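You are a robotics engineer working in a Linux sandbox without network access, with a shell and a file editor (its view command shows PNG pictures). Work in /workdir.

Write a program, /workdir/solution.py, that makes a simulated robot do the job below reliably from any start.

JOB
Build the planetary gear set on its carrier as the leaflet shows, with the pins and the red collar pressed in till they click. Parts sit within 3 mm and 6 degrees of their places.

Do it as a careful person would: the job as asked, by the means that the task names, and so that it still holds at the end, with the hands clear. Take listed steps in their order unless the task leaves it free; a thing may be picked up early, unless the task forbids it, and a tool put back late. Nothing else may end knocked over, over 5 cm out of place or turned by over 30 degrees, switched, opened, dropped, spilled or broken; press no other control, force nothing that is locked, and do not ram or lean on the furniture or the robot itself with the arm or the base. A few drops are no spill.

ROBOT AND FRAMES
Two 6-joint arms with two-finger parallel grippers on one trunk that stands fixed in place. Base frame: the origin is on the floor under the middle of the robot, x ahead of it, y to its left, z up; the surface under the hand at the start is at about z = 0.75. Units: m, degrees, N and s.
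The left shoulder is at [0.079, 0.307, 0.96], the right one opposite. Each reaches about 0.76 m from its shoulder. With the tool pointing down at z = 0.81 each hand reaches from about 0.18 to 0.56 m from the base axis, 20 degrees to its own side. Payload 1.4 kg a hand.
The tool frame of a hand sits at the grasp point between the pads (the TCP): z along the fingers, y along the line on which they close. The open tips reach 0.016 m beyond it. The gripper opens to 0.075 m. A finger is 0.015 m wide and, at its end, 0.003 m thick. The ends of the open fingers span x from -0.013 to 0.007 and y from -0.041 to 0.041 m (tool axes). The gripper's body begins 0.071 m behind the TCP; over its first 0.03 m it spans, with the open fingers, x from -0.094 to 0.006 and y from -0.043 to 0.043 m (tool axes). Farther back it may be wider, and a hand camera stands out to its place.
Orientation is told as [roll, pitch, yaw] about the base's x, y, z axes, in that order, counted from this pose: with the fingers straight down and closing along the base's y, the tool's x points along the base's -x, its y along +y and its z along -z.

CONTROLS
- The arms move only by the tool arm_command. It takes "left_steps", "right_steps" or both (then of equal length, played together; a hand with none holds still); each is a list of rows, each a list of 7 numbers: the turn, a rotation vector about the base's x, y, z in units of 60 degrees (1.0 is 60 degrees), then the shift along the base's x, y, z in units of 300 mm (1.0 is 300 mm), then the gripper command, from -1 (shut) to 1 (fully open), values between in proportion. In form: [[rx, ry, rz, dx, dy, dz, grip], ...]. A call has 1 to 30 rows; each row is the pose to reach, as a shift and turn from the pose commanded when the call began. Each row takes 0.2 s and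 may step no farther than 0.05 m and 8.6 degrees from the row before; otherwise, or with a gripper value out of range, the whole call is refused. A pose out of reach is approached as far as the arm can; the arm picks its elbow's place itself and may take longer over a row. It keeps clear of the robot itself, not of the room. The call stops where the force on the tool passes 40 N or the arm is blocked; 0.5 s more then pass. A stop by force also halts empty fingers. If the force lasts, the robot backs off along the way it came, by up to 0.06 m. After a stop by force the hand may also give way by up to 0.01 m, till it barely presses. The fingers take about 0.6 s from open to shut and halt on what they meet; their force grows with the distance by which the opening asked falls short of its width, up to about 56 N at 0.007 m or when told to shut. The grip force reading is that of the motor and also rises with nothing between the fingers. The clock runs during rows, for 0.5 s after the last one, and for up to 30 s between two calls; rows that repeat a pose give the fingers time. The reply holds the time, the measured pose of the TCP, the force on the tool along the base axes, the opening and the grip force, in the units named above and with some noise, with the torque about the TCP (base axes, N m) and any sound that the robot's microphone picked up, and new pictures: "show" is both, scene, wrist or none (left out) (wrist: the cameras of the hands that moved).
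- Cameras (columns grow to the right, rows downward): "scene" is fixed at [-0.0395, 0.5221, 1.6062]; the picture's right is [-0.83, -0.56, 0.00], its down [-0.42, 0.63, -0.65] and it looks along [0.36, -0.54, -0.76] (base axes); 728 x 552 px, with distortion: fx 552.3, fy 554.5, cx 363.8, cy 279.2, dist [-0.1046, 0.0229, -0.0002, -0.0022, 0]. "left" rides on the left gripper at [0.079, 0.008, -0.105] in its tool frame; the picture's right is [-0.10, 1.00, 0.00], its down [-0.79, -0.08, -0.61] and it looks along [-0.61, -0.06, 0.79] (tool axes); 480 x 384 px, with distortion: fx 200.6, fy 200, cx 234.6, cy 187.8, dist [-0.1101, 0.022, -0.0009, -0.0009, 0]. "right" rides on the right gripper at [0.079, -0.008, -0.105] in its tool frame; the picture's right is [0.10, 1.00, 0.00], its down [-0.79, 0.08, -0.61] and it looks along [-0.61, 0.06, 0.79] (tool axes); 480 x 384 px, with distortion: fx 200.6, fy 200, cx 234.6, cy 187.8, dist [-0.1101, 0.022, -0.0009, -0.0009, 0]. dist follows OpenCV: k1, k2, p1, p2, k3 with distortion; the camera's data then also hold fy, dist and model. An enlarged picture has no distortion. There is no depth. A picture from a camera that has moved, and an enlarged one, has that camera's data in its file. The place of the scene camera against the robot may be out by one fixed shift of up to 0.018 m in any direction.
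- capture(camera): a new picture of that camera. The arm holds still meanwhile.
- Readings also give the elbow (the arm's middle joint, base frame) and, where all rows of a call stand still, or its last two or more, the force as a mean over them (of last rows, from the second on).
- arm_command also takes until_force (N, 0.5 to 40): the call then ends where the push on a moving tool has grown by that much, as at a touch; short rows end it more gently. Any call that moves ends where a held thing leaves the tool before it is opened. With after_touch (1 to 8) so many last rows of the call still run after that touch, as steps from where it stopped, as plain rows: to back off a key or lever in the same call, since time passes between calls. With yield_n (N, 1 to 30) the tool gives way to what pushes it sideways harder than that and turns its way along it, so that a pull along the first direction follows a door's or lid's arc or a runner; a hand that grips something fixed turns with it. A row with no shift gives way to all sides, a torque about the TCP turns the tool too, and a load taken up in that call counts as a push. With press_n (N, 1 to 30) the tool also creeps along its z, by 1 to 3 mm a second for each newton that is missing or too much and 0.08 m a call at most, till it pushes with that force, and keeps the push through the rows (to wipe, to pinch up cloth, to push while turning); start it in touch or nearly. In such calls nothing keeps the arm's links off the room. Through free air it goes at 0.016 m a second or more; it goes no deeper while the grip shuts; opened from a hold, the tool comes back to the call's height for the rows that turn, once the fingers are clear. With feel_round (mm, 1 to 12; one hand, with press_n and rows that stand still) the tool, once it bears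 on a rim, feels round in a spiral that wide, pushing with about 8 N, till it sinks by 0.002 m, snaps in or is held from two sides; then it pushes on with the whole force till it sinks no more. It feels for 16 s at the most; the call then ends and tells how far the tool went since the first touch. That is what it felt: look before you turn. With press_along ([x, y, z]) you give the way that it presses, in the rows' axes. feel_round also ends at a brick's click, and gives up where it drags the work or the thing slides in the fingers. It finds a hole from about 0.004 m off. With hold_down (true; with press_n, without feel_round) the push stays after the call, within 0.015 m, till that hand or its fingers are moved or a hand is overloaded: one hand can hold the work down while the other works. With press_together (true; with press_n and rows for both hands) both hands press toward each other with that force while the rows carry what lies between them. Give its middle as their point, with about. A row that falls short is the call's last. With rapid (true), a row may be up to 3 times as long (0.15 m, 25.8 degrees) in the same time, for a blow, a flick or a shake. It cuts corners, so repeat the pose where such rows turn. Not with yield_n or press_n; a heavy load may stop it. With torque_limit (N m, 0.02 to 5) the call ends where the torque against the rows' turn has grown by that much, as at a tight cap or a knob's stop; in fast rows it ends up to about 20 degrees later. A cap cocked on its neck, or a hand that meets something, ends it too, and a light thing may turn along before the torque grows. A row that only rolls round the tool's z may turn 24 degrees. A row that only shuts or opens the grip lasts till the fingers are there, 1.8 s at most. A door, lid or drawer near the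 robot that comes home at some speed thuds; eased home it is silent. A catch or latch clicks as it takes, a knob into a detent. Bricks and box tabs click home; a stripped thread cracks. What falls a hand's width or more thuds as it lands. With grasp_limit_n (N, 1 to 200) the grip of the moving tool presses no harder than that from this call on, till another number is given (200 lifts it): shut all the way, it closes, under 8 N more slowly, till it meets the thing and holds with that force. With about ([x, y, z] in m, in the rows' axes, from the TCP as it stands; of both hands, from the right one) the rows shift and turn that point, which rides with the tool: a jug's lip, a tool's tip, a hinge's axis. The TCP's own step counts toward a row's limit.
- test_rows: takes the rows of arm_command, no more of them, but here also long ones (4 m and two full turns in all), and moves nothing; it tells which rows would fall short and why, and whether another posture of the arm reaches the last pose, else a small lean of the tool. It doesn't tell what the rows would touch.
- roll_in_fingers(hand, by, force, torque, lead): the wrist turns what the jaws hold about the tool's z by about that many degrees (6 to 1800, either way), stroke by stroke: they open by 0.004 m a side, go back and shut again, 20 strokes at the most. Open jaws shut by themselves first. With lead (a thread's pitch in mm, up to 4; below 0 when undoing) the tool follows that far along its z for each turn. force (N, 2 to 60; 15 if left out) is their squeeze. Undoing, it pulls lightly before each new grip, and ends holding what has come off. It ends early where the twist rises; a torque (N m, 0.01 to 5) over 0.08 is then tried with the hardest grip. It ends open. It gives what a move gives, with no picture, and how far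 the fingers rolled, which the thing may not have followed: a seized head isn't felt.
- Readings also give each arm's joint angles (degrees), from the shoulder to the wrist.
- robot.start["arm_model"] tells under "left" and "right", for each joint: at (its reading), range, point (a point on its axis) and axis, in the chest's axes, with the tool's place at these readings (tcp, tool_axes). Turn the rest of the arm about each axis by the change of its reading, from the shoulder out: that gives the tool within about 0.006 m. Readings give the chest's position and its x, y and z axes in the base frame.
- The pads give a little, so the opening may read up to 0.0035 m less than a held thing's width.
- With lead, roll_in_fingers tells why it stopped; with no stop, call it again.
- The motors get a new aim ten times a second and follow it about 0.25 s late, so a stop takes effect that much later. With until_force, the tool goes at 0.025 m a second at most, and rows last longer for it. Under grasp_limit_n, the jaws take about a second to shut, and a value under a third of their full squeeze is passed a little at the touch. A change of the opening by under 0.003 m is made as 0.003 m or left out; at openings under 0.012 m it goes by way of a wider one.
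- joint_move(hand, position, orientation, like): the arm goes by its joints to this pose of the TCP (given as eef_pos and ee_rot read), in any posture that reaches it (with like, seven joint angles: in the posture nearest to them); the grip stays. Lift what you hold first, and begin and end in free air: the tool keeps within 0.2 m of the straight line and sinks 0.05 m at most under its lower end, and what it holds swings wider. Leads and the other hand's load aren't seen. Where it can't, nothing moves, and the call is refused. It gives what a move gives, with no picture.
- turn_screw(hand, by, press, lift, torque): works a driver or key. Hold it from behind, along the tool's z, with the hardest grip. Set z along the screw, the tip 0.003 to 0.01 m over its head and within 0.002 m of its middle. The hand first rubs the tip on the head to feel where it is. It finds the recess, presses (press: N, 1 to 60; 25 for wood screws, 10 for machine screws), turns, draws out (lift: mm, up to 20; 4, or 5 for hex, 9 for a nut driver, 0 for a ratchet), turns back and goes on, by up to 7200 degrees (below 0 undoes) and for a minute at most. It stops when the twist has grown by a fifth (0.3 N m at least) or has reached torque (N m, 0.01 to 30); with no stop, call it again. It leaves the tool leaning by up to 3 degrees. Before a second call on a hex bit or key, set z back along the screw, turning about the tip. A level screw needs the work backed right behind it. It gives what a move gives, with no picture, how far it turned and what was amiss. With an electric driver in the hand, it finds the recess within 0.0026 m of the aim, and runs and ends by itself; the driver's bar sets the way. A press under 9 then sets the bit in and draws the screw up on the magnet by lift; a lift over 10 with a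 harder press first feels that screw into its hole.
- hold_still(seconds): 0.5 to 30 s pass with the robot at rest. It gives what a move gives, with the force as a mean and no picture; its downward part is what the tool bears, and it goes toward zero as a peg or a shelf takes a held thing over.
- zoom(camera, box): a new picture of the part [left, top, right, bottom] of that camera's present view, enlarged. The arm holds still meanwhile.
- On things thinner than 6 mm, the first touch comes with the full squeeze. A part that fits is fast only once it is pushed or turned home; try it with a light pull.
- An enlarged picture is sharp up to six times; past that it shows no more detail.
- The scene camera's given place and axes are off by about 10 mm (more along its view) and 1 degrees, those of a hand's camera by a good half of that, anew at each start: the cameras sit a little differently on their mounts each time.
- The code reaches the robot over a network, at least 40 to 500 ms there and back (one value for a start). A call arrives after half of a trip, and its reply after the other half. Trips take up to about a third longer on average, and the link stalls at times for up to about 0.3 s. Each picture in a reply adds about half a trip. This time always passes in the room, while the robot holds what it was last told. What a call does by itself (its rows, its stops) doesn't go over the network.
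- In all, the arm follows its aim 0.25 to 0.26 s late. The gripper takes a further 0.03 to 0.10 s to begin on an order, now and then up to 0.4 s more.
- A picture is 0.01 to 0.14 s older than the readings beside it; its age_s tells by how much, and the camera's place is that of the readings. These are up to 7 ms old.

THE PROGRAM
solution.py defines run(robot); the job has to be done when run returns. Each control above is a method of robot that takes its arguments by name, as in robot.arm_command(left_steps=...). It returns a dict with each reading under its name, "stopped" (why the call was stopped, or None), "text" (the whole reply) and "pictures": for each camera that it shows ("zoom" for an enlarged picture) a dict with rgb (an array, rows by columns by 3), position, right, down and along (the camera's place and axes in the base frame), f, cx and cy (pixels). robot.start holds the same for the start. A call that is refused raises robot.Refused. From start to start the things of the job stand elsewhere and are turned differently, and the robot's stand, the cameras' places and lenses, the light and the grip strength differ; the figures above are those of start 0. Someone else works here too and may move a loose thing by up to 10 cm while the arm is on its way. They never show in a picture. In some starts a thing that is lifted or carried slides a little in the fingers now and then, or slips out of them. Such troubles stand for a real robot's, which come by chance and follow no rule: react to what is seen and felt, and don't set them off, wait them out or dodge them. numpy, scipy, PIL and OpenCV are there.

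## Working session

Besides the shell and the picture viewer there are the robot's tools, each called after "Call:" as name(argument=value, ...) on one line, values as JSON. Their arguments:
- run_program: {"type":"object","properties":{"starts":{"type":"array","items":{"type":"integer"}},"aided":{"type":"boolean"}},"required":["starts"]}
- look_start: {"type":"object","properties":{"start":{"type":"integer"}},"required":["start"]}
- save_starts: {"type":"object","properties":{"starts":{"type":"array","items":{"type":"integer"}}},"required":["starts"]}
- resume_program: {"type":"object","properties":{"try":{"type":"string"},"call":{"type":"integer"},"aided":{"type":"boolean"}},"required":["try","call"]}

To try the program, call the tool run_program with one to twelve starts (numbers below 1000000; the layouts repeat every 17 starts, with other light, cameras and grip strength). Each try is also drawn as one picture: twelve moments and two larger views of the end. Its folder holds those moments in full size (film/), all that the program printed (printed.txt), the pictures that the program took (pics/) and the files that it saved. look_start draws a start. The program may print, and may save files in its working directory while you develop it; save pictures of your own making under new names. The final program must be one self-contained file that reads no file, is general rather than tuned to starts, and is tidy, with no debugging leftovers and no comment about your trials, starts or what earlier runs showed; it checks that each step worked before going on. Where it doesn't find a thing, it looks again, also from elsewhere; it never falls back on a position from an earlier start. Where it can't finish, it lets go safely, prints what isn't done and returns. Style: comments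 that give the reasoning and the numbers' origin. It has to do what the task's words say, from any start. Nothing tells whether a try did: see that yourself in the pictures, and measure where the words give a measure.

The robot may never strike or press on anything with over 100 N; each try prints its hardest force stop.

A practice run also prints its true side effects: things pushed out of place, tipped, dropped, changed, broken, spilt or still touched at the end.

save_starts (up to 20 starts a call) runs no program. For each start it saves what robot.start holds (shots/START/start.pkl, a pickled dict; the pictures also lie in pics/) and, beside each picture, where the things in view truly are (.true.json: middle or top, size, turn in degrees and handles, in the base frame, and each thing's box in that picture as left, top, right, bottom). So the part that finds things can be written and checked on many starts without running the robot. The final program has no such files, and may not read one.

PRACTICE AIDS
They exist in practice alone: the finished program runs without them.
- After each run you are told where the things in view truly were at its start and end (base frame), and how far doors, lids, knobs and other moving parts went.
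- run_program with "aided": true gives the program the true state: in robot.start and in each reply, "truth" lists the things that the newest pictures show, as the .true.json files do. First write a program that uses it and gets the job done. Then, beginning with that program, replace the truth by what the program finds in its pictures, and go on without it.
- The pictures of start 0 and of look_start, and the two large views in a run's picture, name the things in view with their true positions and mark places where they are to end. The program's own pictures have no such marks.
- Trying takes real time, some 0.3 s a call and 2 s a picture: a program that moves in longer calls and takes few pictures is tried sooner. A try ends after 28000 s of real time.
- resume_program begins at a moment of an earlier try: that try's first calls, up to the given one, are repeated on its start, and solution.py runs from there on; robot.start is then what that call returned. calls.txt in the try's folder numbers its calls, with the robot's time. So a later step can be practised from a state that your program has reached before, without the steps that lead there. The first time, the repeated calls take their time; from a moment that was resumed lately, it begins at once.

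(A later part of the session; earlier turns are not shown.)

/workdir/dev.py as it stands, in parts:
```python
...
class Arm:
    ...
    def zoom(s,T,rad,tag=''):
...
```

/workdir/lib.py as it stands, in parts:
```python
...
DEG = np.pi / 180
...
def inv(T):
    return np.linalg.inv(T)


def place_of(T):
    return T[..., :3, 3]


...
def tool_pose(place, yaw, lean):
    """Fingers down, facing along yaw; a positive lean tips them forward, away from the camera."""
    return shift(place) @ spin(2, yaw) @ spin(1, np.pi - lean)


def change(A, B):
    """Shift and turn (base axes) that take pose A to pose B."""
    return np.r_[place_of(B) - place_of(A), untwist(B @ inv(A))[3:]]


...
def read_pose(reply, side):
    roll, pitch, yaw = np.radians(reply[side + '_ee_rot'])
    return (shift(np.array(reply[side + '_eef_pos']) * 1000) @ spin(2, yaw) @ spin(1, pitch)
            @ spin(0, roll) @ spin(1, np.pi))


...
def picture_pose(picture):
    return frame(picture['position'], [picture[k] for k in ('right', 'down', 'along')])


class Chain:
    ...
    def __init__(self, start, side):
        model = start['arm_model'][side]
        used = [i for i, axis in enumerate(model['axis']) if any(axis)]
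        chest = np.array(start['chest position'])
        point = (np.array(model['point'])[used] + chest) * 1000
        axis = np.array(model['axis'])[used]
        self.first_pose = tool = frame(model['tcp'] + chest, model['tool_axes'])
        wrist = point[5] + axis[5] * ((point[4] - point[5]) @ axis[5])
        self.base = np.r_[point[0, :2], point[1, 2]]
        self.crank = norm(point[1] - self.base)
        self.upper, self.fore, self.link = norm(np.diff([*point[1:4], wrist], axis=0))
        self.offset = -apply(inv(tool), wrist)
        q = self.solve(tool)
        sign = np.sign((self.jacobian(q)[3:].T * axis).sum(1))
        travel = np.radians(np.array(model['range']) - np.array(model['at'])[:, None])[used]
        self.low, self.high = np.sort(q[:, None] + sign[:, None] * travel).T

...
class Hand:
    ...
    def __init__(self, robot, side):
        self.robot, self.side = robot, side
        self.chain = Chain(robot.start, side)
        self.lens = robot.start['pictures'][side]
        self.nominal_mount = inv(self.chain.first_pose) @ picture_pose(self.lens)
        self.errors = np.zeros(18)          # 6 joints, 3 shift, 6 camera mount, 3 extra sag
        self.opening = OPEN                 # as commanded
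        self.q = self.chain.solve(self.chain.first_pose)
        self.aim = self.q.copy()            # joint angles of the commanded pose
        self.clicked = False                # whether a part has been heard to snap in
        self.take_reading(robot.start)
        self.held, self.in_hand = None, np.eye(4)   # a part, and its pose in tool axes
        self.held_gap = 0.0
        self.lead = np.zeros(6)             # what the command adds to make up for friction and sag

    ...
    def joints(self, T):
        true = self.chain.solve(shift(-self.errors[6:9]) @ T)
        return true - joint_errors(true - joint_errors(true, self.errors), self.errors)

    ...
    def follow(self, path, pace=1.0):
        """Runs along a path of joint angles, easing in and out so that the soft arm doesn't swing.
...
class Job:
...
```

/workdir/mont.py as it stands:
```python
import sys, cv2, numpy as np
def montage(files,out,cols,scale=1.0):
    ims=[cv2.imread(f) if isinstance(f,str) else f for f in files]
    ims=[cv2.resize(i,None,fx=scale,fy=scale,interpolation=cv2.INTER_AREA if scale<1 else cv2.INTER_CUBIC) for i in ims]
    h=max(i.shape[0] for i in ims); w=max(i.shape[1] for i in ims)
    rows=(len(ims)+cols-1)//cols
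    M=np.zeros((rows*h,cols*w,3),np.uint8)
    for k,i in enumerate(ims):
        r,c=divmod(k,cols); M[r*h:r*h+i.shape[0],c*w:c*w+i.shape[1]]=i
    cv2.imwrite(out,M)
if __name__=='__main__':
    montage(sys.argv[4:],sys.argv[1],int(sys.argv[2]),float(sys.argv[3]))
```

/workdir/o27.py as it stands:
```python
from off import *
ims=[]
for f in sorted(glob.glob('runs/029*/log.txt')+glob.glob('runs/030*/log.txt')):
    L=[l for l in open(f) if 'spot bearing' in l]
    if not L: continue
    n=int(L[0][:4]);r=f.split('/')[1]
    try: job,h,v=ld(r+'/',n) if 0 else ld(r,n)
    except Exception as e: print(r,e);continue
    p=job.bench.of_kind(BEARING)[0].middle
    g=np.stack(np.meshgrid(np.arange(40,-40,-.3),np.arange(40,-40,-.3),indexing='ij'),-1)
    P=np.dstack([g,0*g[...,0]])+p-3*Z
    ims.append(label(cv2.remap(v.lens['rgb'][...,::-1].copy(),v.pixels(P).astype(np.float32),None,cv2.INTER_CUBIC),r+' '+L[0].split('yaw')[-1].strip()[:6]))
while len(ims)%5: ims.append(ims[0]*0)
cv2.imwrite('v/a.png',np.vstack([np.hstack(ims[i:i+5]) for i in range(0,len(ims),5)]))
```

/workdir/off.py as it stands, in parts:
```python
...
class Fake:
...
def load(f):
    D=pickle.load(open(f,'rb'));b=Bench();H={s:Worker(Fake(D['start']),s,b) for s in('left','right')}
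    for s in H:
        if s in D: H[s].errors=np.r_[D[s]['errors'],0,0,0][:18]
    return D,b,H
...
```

```bash
cd /workdir && python3 - <<'E'
from off import *
for f in sorted(glob.glob('runs/030*/ck_survey.pkl')):
    S=pickle.load(open(f,'rb'));st=S['start'];job=Job(Fake(st))
    print(f.split('/')[1],*[(place_of(h.nominal_mount).round(1),place_of(inv(read_pose(st,h.side))@picture_pose(h.lens)).round(1),dbg.fmt(np.r_[change(h.chain.first_pose,read_pose(st,h.side))]*[1,1,1,57,57,57])) for h in job.hands[:1]])
p=dict(st['pictures']['left']);p.pop('rgb');print(p);print(st['arm_model']['left']['tcp'],st['arm_model']['left']['tool_axes'],st['chest position'],st['left_eef_pos'],st['left_ee_rot'])
E
```

```text
030_start0 (array([  78.6,    9.2, -105. ]), array([  78.2,    9.4, -104.9]), '[-0.3 -0.3 0.2 -0.0 -0.0 -0.0]')
030_start1 (array([  80.8,    7.7, -104.8]), array([  80.7,    7.7, -105. ]), '[-0.2 0.1 -0.2 0.0 0.0 -0.0]')
030_start10 (array([  79.7,    9.2, -105. ]), array([  79.6,    9.4, -105. ]), '[-0.1 -0.3 0.1 -0.0 -0.0 -0.0]')
030_start12 (array([  77.2,    7.8, -105.1]), array([  77.4,    7.7, -105. ]), '[0.2 0.0 0.1 -0.0 -0.0 -0.0]')
030_start13 (array([  78.5,    9.5, -104.8]), array([  78.3,    9.4, -104.8]), '[-0.1 0.2 0.1 0.0 -0.1 0.0]')
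030_start19 (array([  79.7,    6.1, -104.9]), array([  79.6,    6.1, -104.8]), '[-0.2 0.0 0.0 -0.0 0.0 0.0]')
030_start20 (array([  79.3,    9.8, -104.9]), array([  79.1,    9.5, -104.7]), '[-0.3 0.3 0.1 -0.0 0.0 0.0]')
030_start28 (array([  78.4,    9.4, -104.8]), array([  78.5,    9.3, -104.6]), '[0.0 0.2 0.2 0.0 0.0 0.1]')
030_start32 (array([  77.5,    7.5, -104.9]), array([  77.7,    7.3, -105.1]), '[0.2 0.2 -0.2 -0.0 -0.0 0.0]')
030_start4 (array([  78.1,    9.1, -104.9]), array([  78.1,    9.1, -104.8]), '[-0.1 0.0 0.1 -0.0 0.0 -0.0]')
030_start7 (array([  78.2,    6.6, -104.6]), array([  78.2,    6.7, -104.6]), '[0.0 0.0 0.0 0.0 -0.0 0.0]')
030_start9 (array([  77.3,    7.6, -104.9]), array([  77.2,    7.7, -104.7]), '[0.0 -0.1 0.3 -0.0 -0.0 -0.0]')
{'position': array([0.21, 0.43, 1.09]), 'right': array([0.1 , 1.  , 0.01]), 'down': array([ 0.79, -0.08,  0.61]), 'along': array([ 0.61, -0.05, -0.79]), 'f': 200.6, 'cx': 234.6, 'cy': 187.8, 'fy': 200.0, 'dist': array([-0.11,  0.02, -0.  , -0.  ,  0.  ]), 'model': 'radial', 'age_s': 0.032}
[0.2851, 0.4257, 0.025] [[-1.0, -0.002, 0.0007], [-0.002, 0.9999, 0.0141], [-0.0007, 0.0141, -0.9999]] [0.0, -0.0001, 0.9599] [0.2851, 0.4255, 0.9852] [0.8, 0.0, 0.1]
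```

```bash
cd /workdir && cat lib.py > solution.py && cat >> solution.py <<'E'

def run(robot):
    np.set_printoptions(precision=1,suppress=True)
    job=Job(robot);h=job.hands[0]
    def m(reply,pic):
        M=inv(read_pose(reply,'left'))@picture_pose(pic);return np.r_[place_of(M),change(h.nominal_mount,M)[3:]*57.3]
    print('start',m(robot.start,robot.start['pictures']['left']))
    r=robot.capture(camera='left');print('cap', 'left_eef_pos' in r, m(r if 'left_eef_pos' in r else robot.start,r['pictures']['left']))
    for T in (tool_pose([400,200,930],-60*DEG,25*DEG),tool_pose([450,300,930],30*DEG,10*DEG)):
        h.follow([h.joints(T)])
        r=robot.arm_command(left_steps=[[0,0,0,0,0,0,1]]*2,show='wrist');print('cmd',m(r,r['pictures']['left']))
        z=robot.zoom(camera='left',box=[100,100,300,260]);print('zoom','left_eef_pos' in z,m(r,z['pictures']['zoom']))
E
```

```text
(no output)
```

Call:
run_program(starts=[19,12,0], aided=true)

```text
start 19: the program ran to its end; ended at 15 s after 7 calls; force stops 0; side effects: none; picture: runs/031_start19/film.png
truly, at the start (base frame, m): needle thrust bearing middle [0.305, -0.138, 0.764], turned -90.0 degrees; centre gear middle [0.273, -0.297, 0.761], turned 166.0 degrees; planet pinion middle [0.261, 0.188, 0.76], turned -136.0 degrees; planet pinion middle [0.442, 0.167, 0.76], turned -75.0 degrees; planet pinion middle [0.526, 0.183, 0.76], turned -105.0 degrees; planet pinion middle [0.514, 0.064, 0.76], turned -178.0 degrees; ring gear middle [0.443, -0.306, 0.76], turned -23.0 degrees; star plate middle [0.305, -0.044, 0.764], turned -45.0 degrees; pinion pin middle [0.403, 0.028, 0.756], turned -136.0 degrees; pinion pin middle [0.394, -0.137, 0.756], turned 13.0 degrees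; pinion pin middle [0.396, 0.077, 0.756], turned -47.0 degrees; pinion pin middle [0.466, 0.062, 0.756], turned 90.0 degrees; lock collar middle [0.298, -0.401, 0.756], turned -169.0 degrees; bore plug middle [0.31, 0.354, 0.76], turned -90.0 degrees; bore plug middle [0.31, 0.406, 0.76], turned -90.0 degrees; bore plug middle [0.31, 0.458, 0.76], turned -90.0 degrees
truly, at the end (base frame, m): needle thrust bearing middle [0.305, -0.138, 0.764], turned -90.0 degrees; centre gear middle [0.273, -0.297, 0.761], turned 166.0 degrees; planet pinion middle [0.261, 0.188, 0.76], turned -136.0 degrees; planet pinion middle [0.442, 0.167, 0.76], turned -75.0 degrees; planet pinion middle [0.526, 0.183, 0.76], turned -105.0 degrees; planet pinion middle [0.514, 0.064, 0.76], turned -178.0 degrees; ring gear middle [0.443, -0.306, 0.76], turned -23.0 degrees; star plate middle [0.305, -0.044, 0.764], turned -45.0 degrees; pinion pin middle [0.403, 0.028, 0.756], turned -136.0 degrees; pinion pin middle [0.394, -0.137, 0.756], turned 13.0 degrees; pinion pin middle [0.396, 0.077, 0.756], turned -47.0 degrees; pinion pin middle [0.466, 0.062, 0.756], turned 90.0 degrees; lock collar middle [0.298, -0.401, 0.756], turned -169.0 degrees; flange nut middle [0.465, 0.405, 0.755], turned -90.0 degrees; retaining bar middle [0.385, 0.435, 0.764], turned -90.0 degrees; bore plug middle [0.31, 0.354, 0.76], turned -90.0 degrees
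start [  79.6    6.1 -104.8   -0.    -0.     0. ]
cap False [  79.6    6.1 -104.8   -0.    -0.     0.1]
cmd [  78.2    6.8 -104.3   -0.     0.1    0. ]
zoom False [  78.2    6.8 -104.3   -0.     0.1    0. ]
cmd [  80.4    6.4 -105.     0.    -0.    -0. ]
zoom False [  80.3    6.4 -104.9    0.    -0.    -0. ]

start 12: the program ran to its end; ended at 13 s after 7 calls; force stops 0; side effects: none; picture: runs/031_start12/film.png
truly, at the start (base frame, m): needle thrust bearing middle [0.355, -0.038, 0.764], turned -90.0 degrees; centre gear middle [0.322, -0.188, 0.761], turned 62.0 degrees; planet pinion middle [0.296, 0.208, 0.76], turned 137.0 degrees; planet pinion middle [0.506, 0.221, 0.76], turned 164.0 degrees; planet pinion middle [0.733, 0.185, 0.76], turned -52.0 degrees; planet pinion middle [0.304, 0.386, 0.76], turned 177.0 degrees; ring gear middle [0.441, -0.217, 0.76], turned -93.0 degrees; star plate middle [0.355, 0.056, 0.764], turned -45.0 degrees; pinion pin middle [0.441, 0.32, 0.756], turned -48.0 degrees; pinion pin middle [0.4, 0.39, 0.756], turned 57.0 degrees; pinion pin middle [0.314, 0.15, 0.756], turned 111.0 degrees; pinion pin middle [0.319, 0.339, 0.756], turned -155.0 degrees; lock collar middle [0.554, -0.122, 0.756], turned -135.0 degrees; planet carrier middle [0.51, 0.02, 0.786], turned -90.0 degrees; bore plug middle [0.36, 0.454, 0.76], turned -90.0 degrees; bore plug middle [0.36, 0.506, 0.76], turned -90.0 degrees
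truly, at the end (base frame, m): needle thrust bearing middle [0.355, -0.038, 0.764], turned -90.0 degrees; centre gear middle [0.322, -0.188, 0.761], turned 62.0 degrees; planet pinion middle [0.296, 0.208, 0.76], turned 137.0 degrees; planet pinion middle [0.506, 0.221, 0.76], turned 164.0 degrees; planet pinion middle [0.733, 0.185, 0.76], turned -52.0 degrees; planet pinion middle [0.304, 0.386, 0.76], turned 177.0 degrees; ring gear middle [0.441, -0.217, 0.76], turned -93.0 degrees; star plate middle [0.355, 0.056, 0.764], turned -45.0 degrees; pinion pin middle [0.441, 0.32, 0.756], turned -48.0 degrees; pinion pin middle [0.4, 0.39, 0.756], turned 57.0 degrees; pinion pin middle [0.314, 0.15, 0.756], turned 111.0 degrees; pinion pin middle [0.319, 0.339, 0.756], turned -155.0 degrees; lock collar middle [0.554, -0.122, 0.756], turned -135.0 degrees; bore plug middle [0.36, 0.454, 0.76], turned -90.0 degrees; flange nut middle [0.515, 0.505, 0.755], turned -90.0 degrees; bore plug middle [0.36, 0.506, 0.76], turned -90.0 degrees
start [  77.4    7.7 -105.    -0.     0.    -0. ]
cap False [  77.4    7.8 -105.    -0.     0.    -0. ]
cmd [  78.9    9.3 -104.3   -0.1   -0.    -0. ]
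zoom False [  78.9    9.3 -104.3   -0.1   -0.    -0. ]
cmd [  77.6    7.2 -104.5   -0.    -0.     0. ]
zoom False [  77.6    7.2 -104.5   -0.    -0.     0. ]

start 0: the program ran to its end; ended at 16 s after 7 calls; force stops 0; side effects: none; picture: runs/031_start0/film.png
truly, at the start (base frame, m): needle thrust bearing middle [0.265, -0.146, 0.764], turned -87.0 degrees; centre gear middle [0.274, -0.222, 0.761], turned -169.0 degrees; planet pinion middle [0.48, -0.207, 0.76], turned 22.0 degrees; planet pinion middle [0.237, 0.288, 0.76], turned -148.0 degrees; planet pinion middle [0.362, 0.046, 0.76], turned -115.0 degrees; planet pinion middle [0.427, 0.078, 0.76], turned 78.0 degrees; ring gear middle [0.374, -0.367, 0.76], turned -45.0 degrees; star plate middle [0.255, -0.044, 0.764], turned -45.0 degrees; pinion pin middle [0.483, 0.216, 0.756], turned -58.0 degrees; pinion pin middle [0.543, 0.215, 0.756], turned -12.0 degrees; pinion pin middle [0.467, 0.307, 0.756], turned 168.0 degrees; pinion pin middle [0.191, -0.232, 0.756], turned -40.0 degrees; lock collar middle [0.204, -0.386, 0.756], turned 17.0 degrees; retaining bar middle [0.335, 0.435, 0.764], turned -90.0 degrees; bore plug middle [0.26, 0.406, 0.76], turned -90.0 degrees; bore plug middle [0.26, 0.458, 0.76], turned -90.0 degrees
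truly, at the end (base frame, m): needle thrust bearing middle [0.265, -0.146, 0.764], turned -87.0 degrees; centre gear middle [0.274, -0.222, 0.761], turned -169.0 degrees; planet pinion middle [0.48, -0.207, 0.76], turned 22.0 degrees; planet pinion middle [0.237, 0.288, 0.76], turned -148.0 degrees; planet pinion middle [0.362, 0.046, 0.76], turned -115.0 degrees; planet pinion middle [0.427, 0.078, 0.76], turned 78.0 degrees; ring gear middle [0.374, -0.367, 0.76], turned -45.0 degrees; star plate middle [0.255, -0.044, 0.764], turned -45.0 degrees; pinion pin middle [0.483, 0.216, 0.756], turned -58.0 degrees; pinion pin middle [0.543, 0.215, 0.756], turned -12.0 degrees; pinion pin middle [0.467, 0.307, 0.756], turned 168.0 degrees; pinion pin middle [0.191, -0.232, 0.756], turned -40.0 degrees; lock collar middle [0.204, -0.386, 0.756], turned 17.0 degrees; flange nut middle [0.415, 0.405, 0.755], turned -90.0 degrees; retaining bar middle [0.335, 0.435, 0.764], turned -90.0 degrees; flange nut middle [0.415, 0.47, 0.755], turned -90.0 degrees
start [  78.2    9.4 -104.9   -0.     0.    -0. ]
cap False [  78.1    9.3 -104.9   -0.     0.1   -0. ]
cmd [  79.7    9.2 -105.4    0.1    0.    -0. ]
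zoom False [  79.7    9.2 -105.4    0.1    0.    -0. ]
cmd [  78.     8.4 -104.3   -0.    -0.1    0. ]
zoom False [  78.     8.5 -104.3   -0.    -0.1    0. ]
```

```bash
cd /workdir && ./lg 030_start12 1210 1350 'options|travel|sink (36|27|20|15|12|9|6|4)[ .]' | cut -c1-175 | head -60; ./lg 030_start13 1285 1300 'options|travel|sink' | cut -c1-170
```

```text
1213 spot star plate [9.5 8.8] [1.8 -1.0 0.5 0.3 -0.4 0.2] [359.3 57.8 764.8] star plate [355.0 56.0 764.0] yaw -45.0 tilt 0
1215 PICK left star plate [361.1 61.1 778.8 -90.0 25.1 -0.1] 0.00
1218 spot star plate [8.9] [0.7 0.5 -0.7 -0.5 0.1 -0.1] [361.1 56.8 765.3] star plate [355.0 56.0 764.0] yaw -45.0 tilt 0
1224 spot star plate [8.0] [-1.0 -0.9 0.1 0.1 -0.0 -0.2] [361.8 57.4 764.6] star plate [355.0 56.0 764.0] yaw -45.0 tilt 0
1228    sink 2 [-0.8 0.0 -0.7 -0.3 -0.1 0.5] [-0.2 1.0 0.7] 58.10
1229    sink 0 [-0.1 -0.5 0.2 -0.4 -0.3 0.1] [0.5 0.3 0.4] 58.10
1230 gripped 44.80 [-0.1 -0.2 0.3 -0.2 -0.1 0.3]
1231 STOPPED  7 (left hand): the held thing left the tool
1231 TEXT stopped in row 7 (left hand): the held thing left the tool; the commanded pose is now the measured one
1231 TROUBLE the star plate slipped out of the fingers
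1234 FOUND star plate [343.4 46.2 763.9] star plate [337.0 44.0 764.0] yaw -51.0 tilt 13
1236 spot star plate [8.4 7.8] [-0.4 0.2 1.1 -0.3 0.9 -0.2] [343.4 46.2 763.9] star plate [337.0 44.0 764.0] yaw -51.0 tilt 13
1238 PICK left star plate [341.1 52.3 777.8 84.1 -33.8 -11.0] 0.00
1242 spot star plate [7.4] [2.7 -2.2 1.0 -0.2 -0.1 0.3] [343.0 46.4 764.9] star plate [337.0 44.0 764.0] yaw -51.0 tilt 13
1248 spot star plate [6.8] [0.1 -0.4 0.4 0.3 0.0 -0.1] [345.7 44.2 766.0] star plate [337.0 44.0 764.0] yaw -51.0 tilt 13
1252    sink 2 [-1.9 0.2 -0.6 -0.1 0.1 -0.0] [-0.3 0.4 1.1] 57.70
1253    sink 0 [-1.0 -0.2 1.2 -0.2 0.1 0.0] [-0.5 0.9 1.5] 57.70
1254 STOPPED  2 (left hand): the held thing left the tool
1254 TEXT stopped in row 2 (left hand): the held thing left the tool; the commanded pose is now the measured one
1254 gripped 0.00 [0.2 -4.2 5.6 -1.9 0.0 -0.7]
1255 TROUBLE the fingers missed the star plate
1258 spot star plate [8.2 7.6] [-17.1 -5.0 -5.6 -0.8 0.5 4.0] [345.8 43.8 766.4] star plate [321.0 39.0 760.0] yaw -47.0 tilt 12
1260 PICK left star plate [332.0 38.8 774.7 -1.6 -24.4 -0.2] 0.00
1262 spot star plate [7.8] [-2.6 1.5 1.1 0.0 0.4 -0.1] [328.7 38.8 760.8] star plate [321.0 39.0 760.0] yaw -47.0 tilt 12
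1268 spot star plate [6.6] [0.4 -0.4 1.4 0.1 0.6 -0.1] [326.1 40.3 761.9] star plate [321.0 39.0 760.0] yaw -47.0 tilt 12
1272    sink 2 [-0.4 -0.5 0.3 0.1 -0.1 0.3] [0.4 0.4 1.1] 57.70
1273    sink 0 [-0.4 -0.4 2.2 0.1 -0.1 0.2] [-0.9 -0.3 0.8] 57.70
1274    sink 0 [-0.4 -0.4 2.1 0.2 -0.0 0.2] [-0.4 -0.1 2.3] 57.70
1275    sink -1 [-0.5 -0.5 2.9 0.2 0.2 0.3] [-1.4 0.5 2.0] 57.70
1276 gripped 0.00 [-4.4 -0.1 5.0 0.1 1.3 0.5]
1277 TROUBLE the fingers missed the star plate
1280 spot star plate [8.9 8.3] [-6.0 6.7 -2.3 -0.4 0.4 2.2] [326.5 39.9 763.4] star plate [315.0 45.0 759.0] yaw -45.0 tilt 11
1282 PICK left star plate [324.1 46.8 774.9 0.3 -25.8 -0.5] 0.00
1284 spot star plate [7.9] [-0.0 -0.1 1.0 -0.5 -0.2 0.0] [320.5 46.6 761.1] star plate [315.0 45.0 759.0] yaw -45.0 tilt 11
1290 spot star plate [7.1] [0.3 -0.3 1.0 0.0 0.5 -0.2] [320.5 46.5 762.2] star plate [315.0 45.0 759.0] yaw -45.0 tilt 11
1294    sink 2 [-0.1 0.2 1.0 0.0 -0.3 0.0] [-0.6 1.0 0.8] 57.70
1295    sink 0 [-0.1 0.3 2.0 0.1 -0.2 0.0] [-1.7 1.2 1.7] 57.70
1296    sink 0 [-0.1 0.2 1.8 0.2 0.0 0.1] [-0.9 0.6 3.1] 57.70
1297    sink -1 [-0.2 0.1 2.7 0.2 0.0 0.1] [-2.0 0.2 1.8] 57.70
1298 gripped 0.00 [-3.3 -0.3 4.6 -0.0 1.0 0.4]
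1299 TROUBLE the fingers missed the star plate
1302 spot star plate [0.0 0.0] None [320.8 46.2 763.2] star plate [311.0 12.0 759.0] yaw -43.0 tilt 10
1302 TROUBLE the star plate is not where it was
1305 FOUND star plate [315.2 13.9 760.4] star plate [311.0 12.0 759.0] yaw -43.0 tilt 10
1307 spot star plate [8.6 7.9] [4.2 -2.3 -0.5 -0.7 1.0 0.2] [315.2 13.9 760.4] star plate [311.0 12.0 759.0] yaw -43.0 tilt 10
1309 PICK left star plate [323.1 11.9 773.7 2.3 -26.5 -0.7] 0.00
1311 spot star plate [7.6] [-2.4 1.4 0.9 0.3 0.6 -0.2] [319.4 11.6 760.0] star plate [311.0 12.0 759.0] yaw -43.0 tilt 10
1317 spot star plate [6.6] [0.1 -0.5 1.5 -0.1 0.4 -0.1] [317.1 13.0 760.8] star plate [311.0 12.0 759.0] yaw -43.0 tilt 10
1321    sink 2 [-1.0 -0.5 0.4 -0.1 0.1 -0.0] [-3.1 2.2 1.0] 58.10
1322    sink 0 [-0.9 -0.3 2.3 0.0 0.1 -0.0] [-1.2 1.2 1.2] 58.10
1323    sink 0 [-1.0 -0.4 2.2 0.0 0.2 -0.1] [-1.9 -0.1 1.6] 58.10
1324    sink -1 [-0.9 -0.4 3.0 0.1 0.3 -0.1] [-1.9 0.9 2.5] 58.10
1325 gripped 0.00 [-0.4 -1.4 2.8 -0.2 0.7 -0.1]
1326 TROUBLE the fingers missed the star plate
1330 spot star plate [8.4 7.6] [-8.1 7.3 -4.9 -1.1 3.8 0.9] [317.1 12.5 762.3] star plate [303.0 18.0 756.0] yaw -42.0 tilt 6
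1332 PICK left star plate [314.0 20.4 770.9 2.9 -31.3 -1.4] 0.00
1335 spot star plate [8.2] [-0.4 -1.0 0.7 0.1 -0.3 0.3] [309.2 19.8 757.5] star plate [303.0 18.0 756.0] yaw -42.0 tilt 6
1341 spot star plate [7.4] [0.2 -0.0 -0.1 0.5 0.0 0.1] [308.8 18.8 758.2] star plate [303.0 18.0 756.0] yaw -42.0 tilt 6
1345    sink 2 [-0.5 -1.2 1.9 -0.1 0.1 0.0] [-0.3 0.9 1.5] 58.10
1346    sink 0 [-0.5 -1.3 2.8 -0.1 0.1 0.1] [-0.4 -0.4 0.7] 58.10
1286 spot star plate [7.2] [0.3 -0.3 -0.1 -0.0 0.0 -0.1] [311.6 58.5 766.7] star plate [306.0 57.0 764.0] yaw -45.0 tilt 0
1292 gripped 41.70 [0.5 2.4 1.4 0.3 -0.1 0.5]
1293 lifted 41.70 [0.9 -0.1 -1.9] [5.8 -0.0 16.6]
1293 CARRY 0.30 [465.0 16.9 820.5 45.5 25.3 -0.1]
1294 STOPPED  5 (right hand): the held thing left the tool
1294 TEXT stopped in row 5 (right hand): the held thing left the tool; the commanded pose is now the measured one
1294 TROUBLE the star plate slipped out of the fingers
1299 FOUND star plate [348.7 56.1 760.0] star plate [343.0 59.0 760.0] yaw -44.0 tilt 11
```

```bash
cd /workdir && ./lg 030_start0 545 562 'options|travel|sink' | cut -c1-175; echo;  ./lg 030_start0 915 1090 'options|travel|held|carrier|sink ([3-9][0-9]|2[3-9])[ .]' | cut -c1-165 | head -70
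```

```text
 545 held 1 None None 10.80 pinion pin [410.0 -114.0 792.0] yaw -121.0 tilt 3
 545 carrier 1.00 148 [-0.1 1.7 -1.1 -0.0 0.1 0.4]
 545 miss [-0.4 -1.1 1.2] [-0.1 -0.5 -0.0] pinion pin [410.0 -114.0 792.0] yaw -121.0 tilt 3
 553 spot bearing [9.2 8.8] [1.0 -6.0 -1.6 -12.4 -13.8 1.2] [254.2 -143.6 764.0] needle thrust bearing [265.0 -148.0 761.0] yaw -91.0 tilt 20
 555 TEXT left hand would fall short: row 5, 6, 7 (row 5: joint 6 at its end (1 is at the shoulder); short by 0.013 m and 171.0 degrees; another posture of the arm reache
 555 PICK left bearing [256.4 -145.0 775.8 -173.2 17.1 16.3] 0.00
 559 spot bearing [0.0] None [254.8 -149.2 762.3] needle thrust bearing [265.0 -148.0 761.0] yaw -91.0 tilt 20
 559 TROUBLE the bearing is no longer there

 919 SEATED 0.81 [4.8 0.9 4.9 1.1 4.9 1.2] planet pinion [446.0 -79.0 792.0] yaw 119.0 tilt 0
 921 phase 0.82 15.91
 921 phase 0.11 54.52
 921 phase 0.29 21.72
 921 phase 0.11 85.87
 921 phase 0.35 -18.74
 924 spot ring gear [6.9 6.5] [-1.3 -0.8 -0.3 0.5 -0.3 1.5] [362.5 -368.1 760.0] ring gear [371.0 -369.0 760.0] yaw -43.0 tilt 0
 926 PICK right ring gear [365.7 -315.2 772.5 -20.1 24.9 -0.3] 0.00
 928 spot ring gear [5.3] [1.4 -0.4 0.1 0.1 0.2 -0.7] [361.1 -369.0 759.7] ring gear [371.0 -369.0 760.0] yaw -43.0 tilt 0
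 931    sink 20 [1.5 -0.6 0.6 0.0 0.0 -0.1] [0.3 -0.6 1.3] 29.00
 932    sink 15 [0.9 -0.6 0.9 -0.0 -0.1 -0.2] [0.5 -0.7 0.7] 29.00
 933    sink 12 [-0.0 -0.4 0.4 0.0 0.0 -0.1] [0.0 -0.7 0.1] 29.00
 934 spot ring gear [6.0] [0.7 0.3 -0.5 -0.3 0.0 -0.3] [362.6 -369.4 759.9] ring gear [371.0 -369.0 760.0] yaw -43.0 tilt 0
 935    sink 9 [-0.5 0.8 -0.2 -0.0 -0.4 -0.2] [0.1 -0.6 0.6] 29.00
 936    sink 6 [-0.1 0.5 -1.9 -0.2 -0.1 -0.2] [-3.2 -1.3 0.5] 29.00
 937    sink 4 [-0.2 0.6 -0.0 -0.2 -0.1 -0.2] [0.0 0.5 0.5] 29.00
 938    sink 2 [0.0 0.6 -0.0 -0.2 -0.1 -0.2] [0.0 0.5 1.2] 29.00
 939    sink 0 [0.5 0.8 0.7 -0.1 -0.2 -0.2] [0.2 1.2 1.2] 29.00
 940 gripped 10.30 [2.8 -0.3 1.1 -0.5 -0.7 0.3]
 941 lifted 10.10 [0.3 -0.7 -5.2] [0.5 -52.0 26.9]
 941 CARRY 1.83 [362.8 -39.4 806.2 31.8 25.9 -0.2]
 943 INSERT ring gear [0.0 0.0 0.0]
 954    sink 21.00 [0.5 0.5 3.4 -0.0 -0.7 -0.1] [0.4 -0.8 -2.0] 10.10
 955    sink 18.28 [1.5 0.9 3.2 0.1 -1.1 0.2] [0.1 0.3 -0.2] 10.10
 955 reached 21.49 entry 20 lowest 4.67
 956 miss [-4.2 -4.4 21.3] [-0.1 -0.0 0.3] ring gear [415.0 -86.0 811.0] yaw -4.0 tilt 1
 957 FEEL [[-0.0008, -0.0015, -0.0005]]
 958 miss [-9.9 -12.1 19.2] [2.1 -4.4 0.1] ring gear [415.0 -87.0 812.0] yaw -5.0 tilt 1
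 959 CARRY 0.57 [357.7 -46.2 811.8 64.1 31.5 -2.2]
 962 INSERT ring gear [0.0 0.0 0.0]
 973    sink 21.00 [3.6 0.1 3.2 0.6 -0.9 -0.1] [-0.1 -0.1 -1.3] 10.10
 973 reached 24.21 entry 20 lowest -2.00
 974 miss [0.4 -6.2 21.0] [-2.0 -1.2 -0.6] centre gear [410.0 -80.0 797.0] yaw -155.0 tilt 0
 975 FEEL [[-0.0004, 0.0027, -0.007]]
 976 miss [2.5 -1.6 13.0] [0.5 -4.1 -0.3] centre gear [410.0 -80.0 797.0] yaw -156.0 tilt 0
 977 FEEL [[0.0011, 0.001, -0.0007]]
 978 miss [5.6 3.8 10.0] [4.5 -4.5 2.4] centre gear [410.0 -80.0 797.0] yaw -156.0 tilt 0
 979 FEEL [[0.0007, -0.0001, 0.0001]]
 980 miss [6.9 4.4 10.0] [4.2 -3.8 4.1] centre gear [410.0 -80.0 797.0] yaw -155.0 tilt 0
 981 CARRY 0.74 [363.4 -38.9 815.0 64.2 35.8 -2.1]
 984 INSERT ring gear [0.0 0.0 0.0]
 995    sink 21.00 [-0.9 0.6 1.0 0.0 -0.4 -0.1] [0.1 0.2 -4.4] 10.10
 996    sink 18.12 [-0.9 0.8 0.1 0.0 -0.3 0.0] [-0.2 0.1 -3.4] 10.10
 997    sink 15.25 [0.8 2.0 1.1 0.4 -0.7 0.0] [1.1 0.1 -1.9] 10.10
 998    sink 12.38 [1.6 2.9 2.2 0.6 -0.9 0.3] [0.1 0.7 -2.7] 10.10
 999    sink 9.50 [2.7 3.3 3.9 1.0 -1.1 0.3] [-1.0 -0.4 -2.0] 10.10
1000    sink 6.62 [3.2 3.5 5.8 1.0 -1.2 0.3] [0.2 0.7 -3.3] 10.10
1001    sink 3.75 [2.6 3.5 4.6 0.9 -0.9 0.4] [0.0 1.4 -0.7] 10.10
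1001 reached 8.39 entry 20 lowest -2.00
1002 miss [3.3 5.6 9.7] [1.1 -1.1 0.4] centre gear [410.0 -80.0 797.0] yaw -156.0 tilt 0
1003 FEEL [[0.0011, 0.002, -0.0029]]
1004 miss [7.9 11.8 6.3] [4.5 -3.6 3.3] centre gear [410.0 -80.0 797.0] yaw -156.0 tilt 0
1005 CARRY 0.74 [363.4 -38.9 815.0 64.2 35.8 -2.1]
1008 INSERT ring gear [0.0 0.0 0.0]
1019    sink 21.00 [-0.6 -0.4 -0.8 -0.0 0.5 0.1] [-0.2 0.1 -3.8] 10.10
1020    sink 18.12 [0.5 0.2 1.7 0.2 0.2 -0.0] [0.1 0.8 -3.1] 10.10
1021    sink 15.25 [2.5 1.8 3.7 0.5 -0.2 0.0] [-0.6 -0.1 -2.8] 10.10
1022    sink 12.38 [4.4 2.6 4.4 0.7 -0.7 -0.1] [0.3 0.0 -2.5] 10.10
1023    sink 9.50 [4.8 3.1 6.5 1.0 -1.2 0.1] [-0.9 0.6 -0.6] 10.10
1023 reached 15.98 entry 20 lowest -2.00
1024 miss [4.3 1.9 16.8] [1.1 -1.2 0.1] centre gear [410.0 -80.0 797.0] yaw -154.0 tilt 0
1025 FEEL [[0.0033, 0.0006, -0.0078]]
1026 miss [8.8 2.8 9.7] [1.2 -2.5 0.2] centre gear [410.0 -80.0 797.0] yaw -154.0 tilt 0
1027 CARRY 0.92 [425.9 -25.5 812.9 1.2 39.0 -2.7]
1029 INSERT ring gear [0.0 0.0 0.0]
1040    sink 21.00 [-0.3 0.5 -2.6 -0.4 -0.0 0.3] [1.5 0.7 -4.4] 10.10
1041    sink 18.12 [0.2 0.7 0.2 -0.3 -0.2 0.3] [1.0 1.1 -4.2] 10.10
1042    sink 15.25 [0.2 0.7 2.2 -0.2 -0.3 0.3] [1.1 0.8 -3.8] 10.10
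1043    sink 12.38 [0.7 0.7 4.5 -0.1 -0.5 0.2] [0.1 0.0 -3.2] 10.10
1044    sink 9.50 [2.0 0.8 6.3 0.0 -1.2 0.4] [1.2 1.2 -0.5] 10.10
```

```bash
cd /workdir && rm -f v/a.png; sed -i "s/'spot bearing'/'spot star'/; s/of_kind(BEARING)/of_kind(STAR)/; s/np.arange(40,-40,-.3)/np.arange(60,-60,-.37)/g; s/%5/%4/; s/i+5/i+4/; s/len(ims),5/len(ims),4/" o27.py; python3 o27.py; for f in runs/02[5-9]*/log.txt runs/030*/log.txt; do awk -v f=$f '/PICK .* star/{p=$3" yaw "$9" lean "$10" cant "$11;on=1} on&&/gripped/{g=$3" dz "$6} on&&/(lifted|TROUBLE)/{split(f,a,"/"); print a[2], p, "gap", g, $2, $3,$4,$5,$6; on=0}' $f; done
```

```text
026_start5 left yaw 0.0 lean 24.9 cant -0.0] gap 41.60 dz -0.3 lifted 41.60 [0.1 0.5 -2.3]
029_start23 left yaw -0.5 lean 24.3 cant -0.1] gap 45.20 dz -0.4 TROUBLE the fingers missed the
029_start23 right yaw 90.1 lean 24.8 cant 1.3] gap 44.50 dz -0.2 TROUBLE the fingers missed the
029_start23 left yaw -89.6 lean 25.1 cant -0.4] gap 45.60 dz -1.2 TROUBLE the fingers missed the
029_start23 right yaw 91.1 lean 34.8 cant 1.0] gap 41.70 dz 0.9 lifted 41.70 [0.2 -0.5 -1.4]
029_start25 right yaw 90.2 lean 25.4 cant 0.1] gap 46.40 dz -1.9 TROUBLE the fingers missed the
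029_start25 right yaw -0.4 lean 24.3 cant 0.7] gap 44.90 dz 0.8 TROUBLE the fingers missed the
029_start25 left yaw -91.0 lean 25.0 cant 0.1] gap 44.50 dz 0.8 TROUBLE the fingers missed the
029_start25 right yaw 89.9 lean 35.2 cant -0.1] gap 46.00 dz -0.3 TROUBLE the fingers missed the
029_start25 left yaw -90.6 lean 35.0 cant 0.1] gap 41.70 dz 1.2 lifted 41.70 [0.0 0.5 -1.2]
029_start31 right yaw 90.4 lean 20.5 cant 0.8] gap 41.80 dz 0.5 lifted 41.80 [0.5 0.0 -1.4]
029_start33 right yaw 0.1 lean 18.9 cant 0.2] gap 41.80 dz 1.9 lifted 41.80 [0.4 -0.2 -1.9]
030_start0 left yaw -89.6 lean 25.9 cant -1.1] gap 44.90 dz 0.3 lifted 44.40 [0.1 0.0 -2.2]
030_start1 left yaw -90.5 lean 25.4 cant -0.2] gap 44.40 dz -0.2 lifted 44.20 [0.8 0.1 -1.2]
030_start10 left yaw -89.8 lean 25.7 cant -0.2] gap 41.80 dz 2.2 lifted 41.80 [-1.0 -0.6 -1.3]
030_start12 left yaw -90.0 lean 25.1 cant -0.1] gap 44.80 dz 0.3 TROUBLE the star plate slipped
030_start12 left yaw 84.1 lean -33.8 cant -11.0] gap 0.00 dz 5.6 TROUBLE the fingers missed the
030_start12 left yaw -1.6 lean -24.4 cant -0.2] gap 0.00 dz 5.0 TROUBLE the fingers missed the
030_start12 left yaw 0.3 lean -25.8 cant -0.5] gap 0.00 dz 4.6 TROUBLE the fingers missed the
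030_start12 left yaw 2.3 lean -26.5 cant -0.7] gap 0.00 dz 2.8 TROUBLE the fingers missed the
030_start12 left yaw 2.9 lean -31.3 cant -1.4] gap 41.80 dz 3.7 lifted 41.80 [1.0 -1.7 -1.0]
030_start12 left yaw -15.3 lean 24.7 cant 0.2] gap 41.80 dz 1.8 lifted 41.80 [1.2 -0.5 -0.5]
030_start13 right yaw 90.5 lean 25.5 cant 0.1] gap 41.70 dz 1.4 lifted 41.70 [0.9 -0.1 -1.9]
030_start13 left yaw 1.4 lean 8.7 cant -0.0] gap 41.80 dz 1.2 lifted 41.80 [0.1 0.6 -0.8]
030_start19 right yaw 90.0 lean 19.5 cant 2.0] gap 44.20 dz -0.6 lifted 43.70 [-0.8 0.0 -1.7]
030_start4 left yaw -90.3 lean 25.0 cant -0.1] gap 44.70 dz -0.3 lifted 43.80 [1.1 0.2 -1.6]
```

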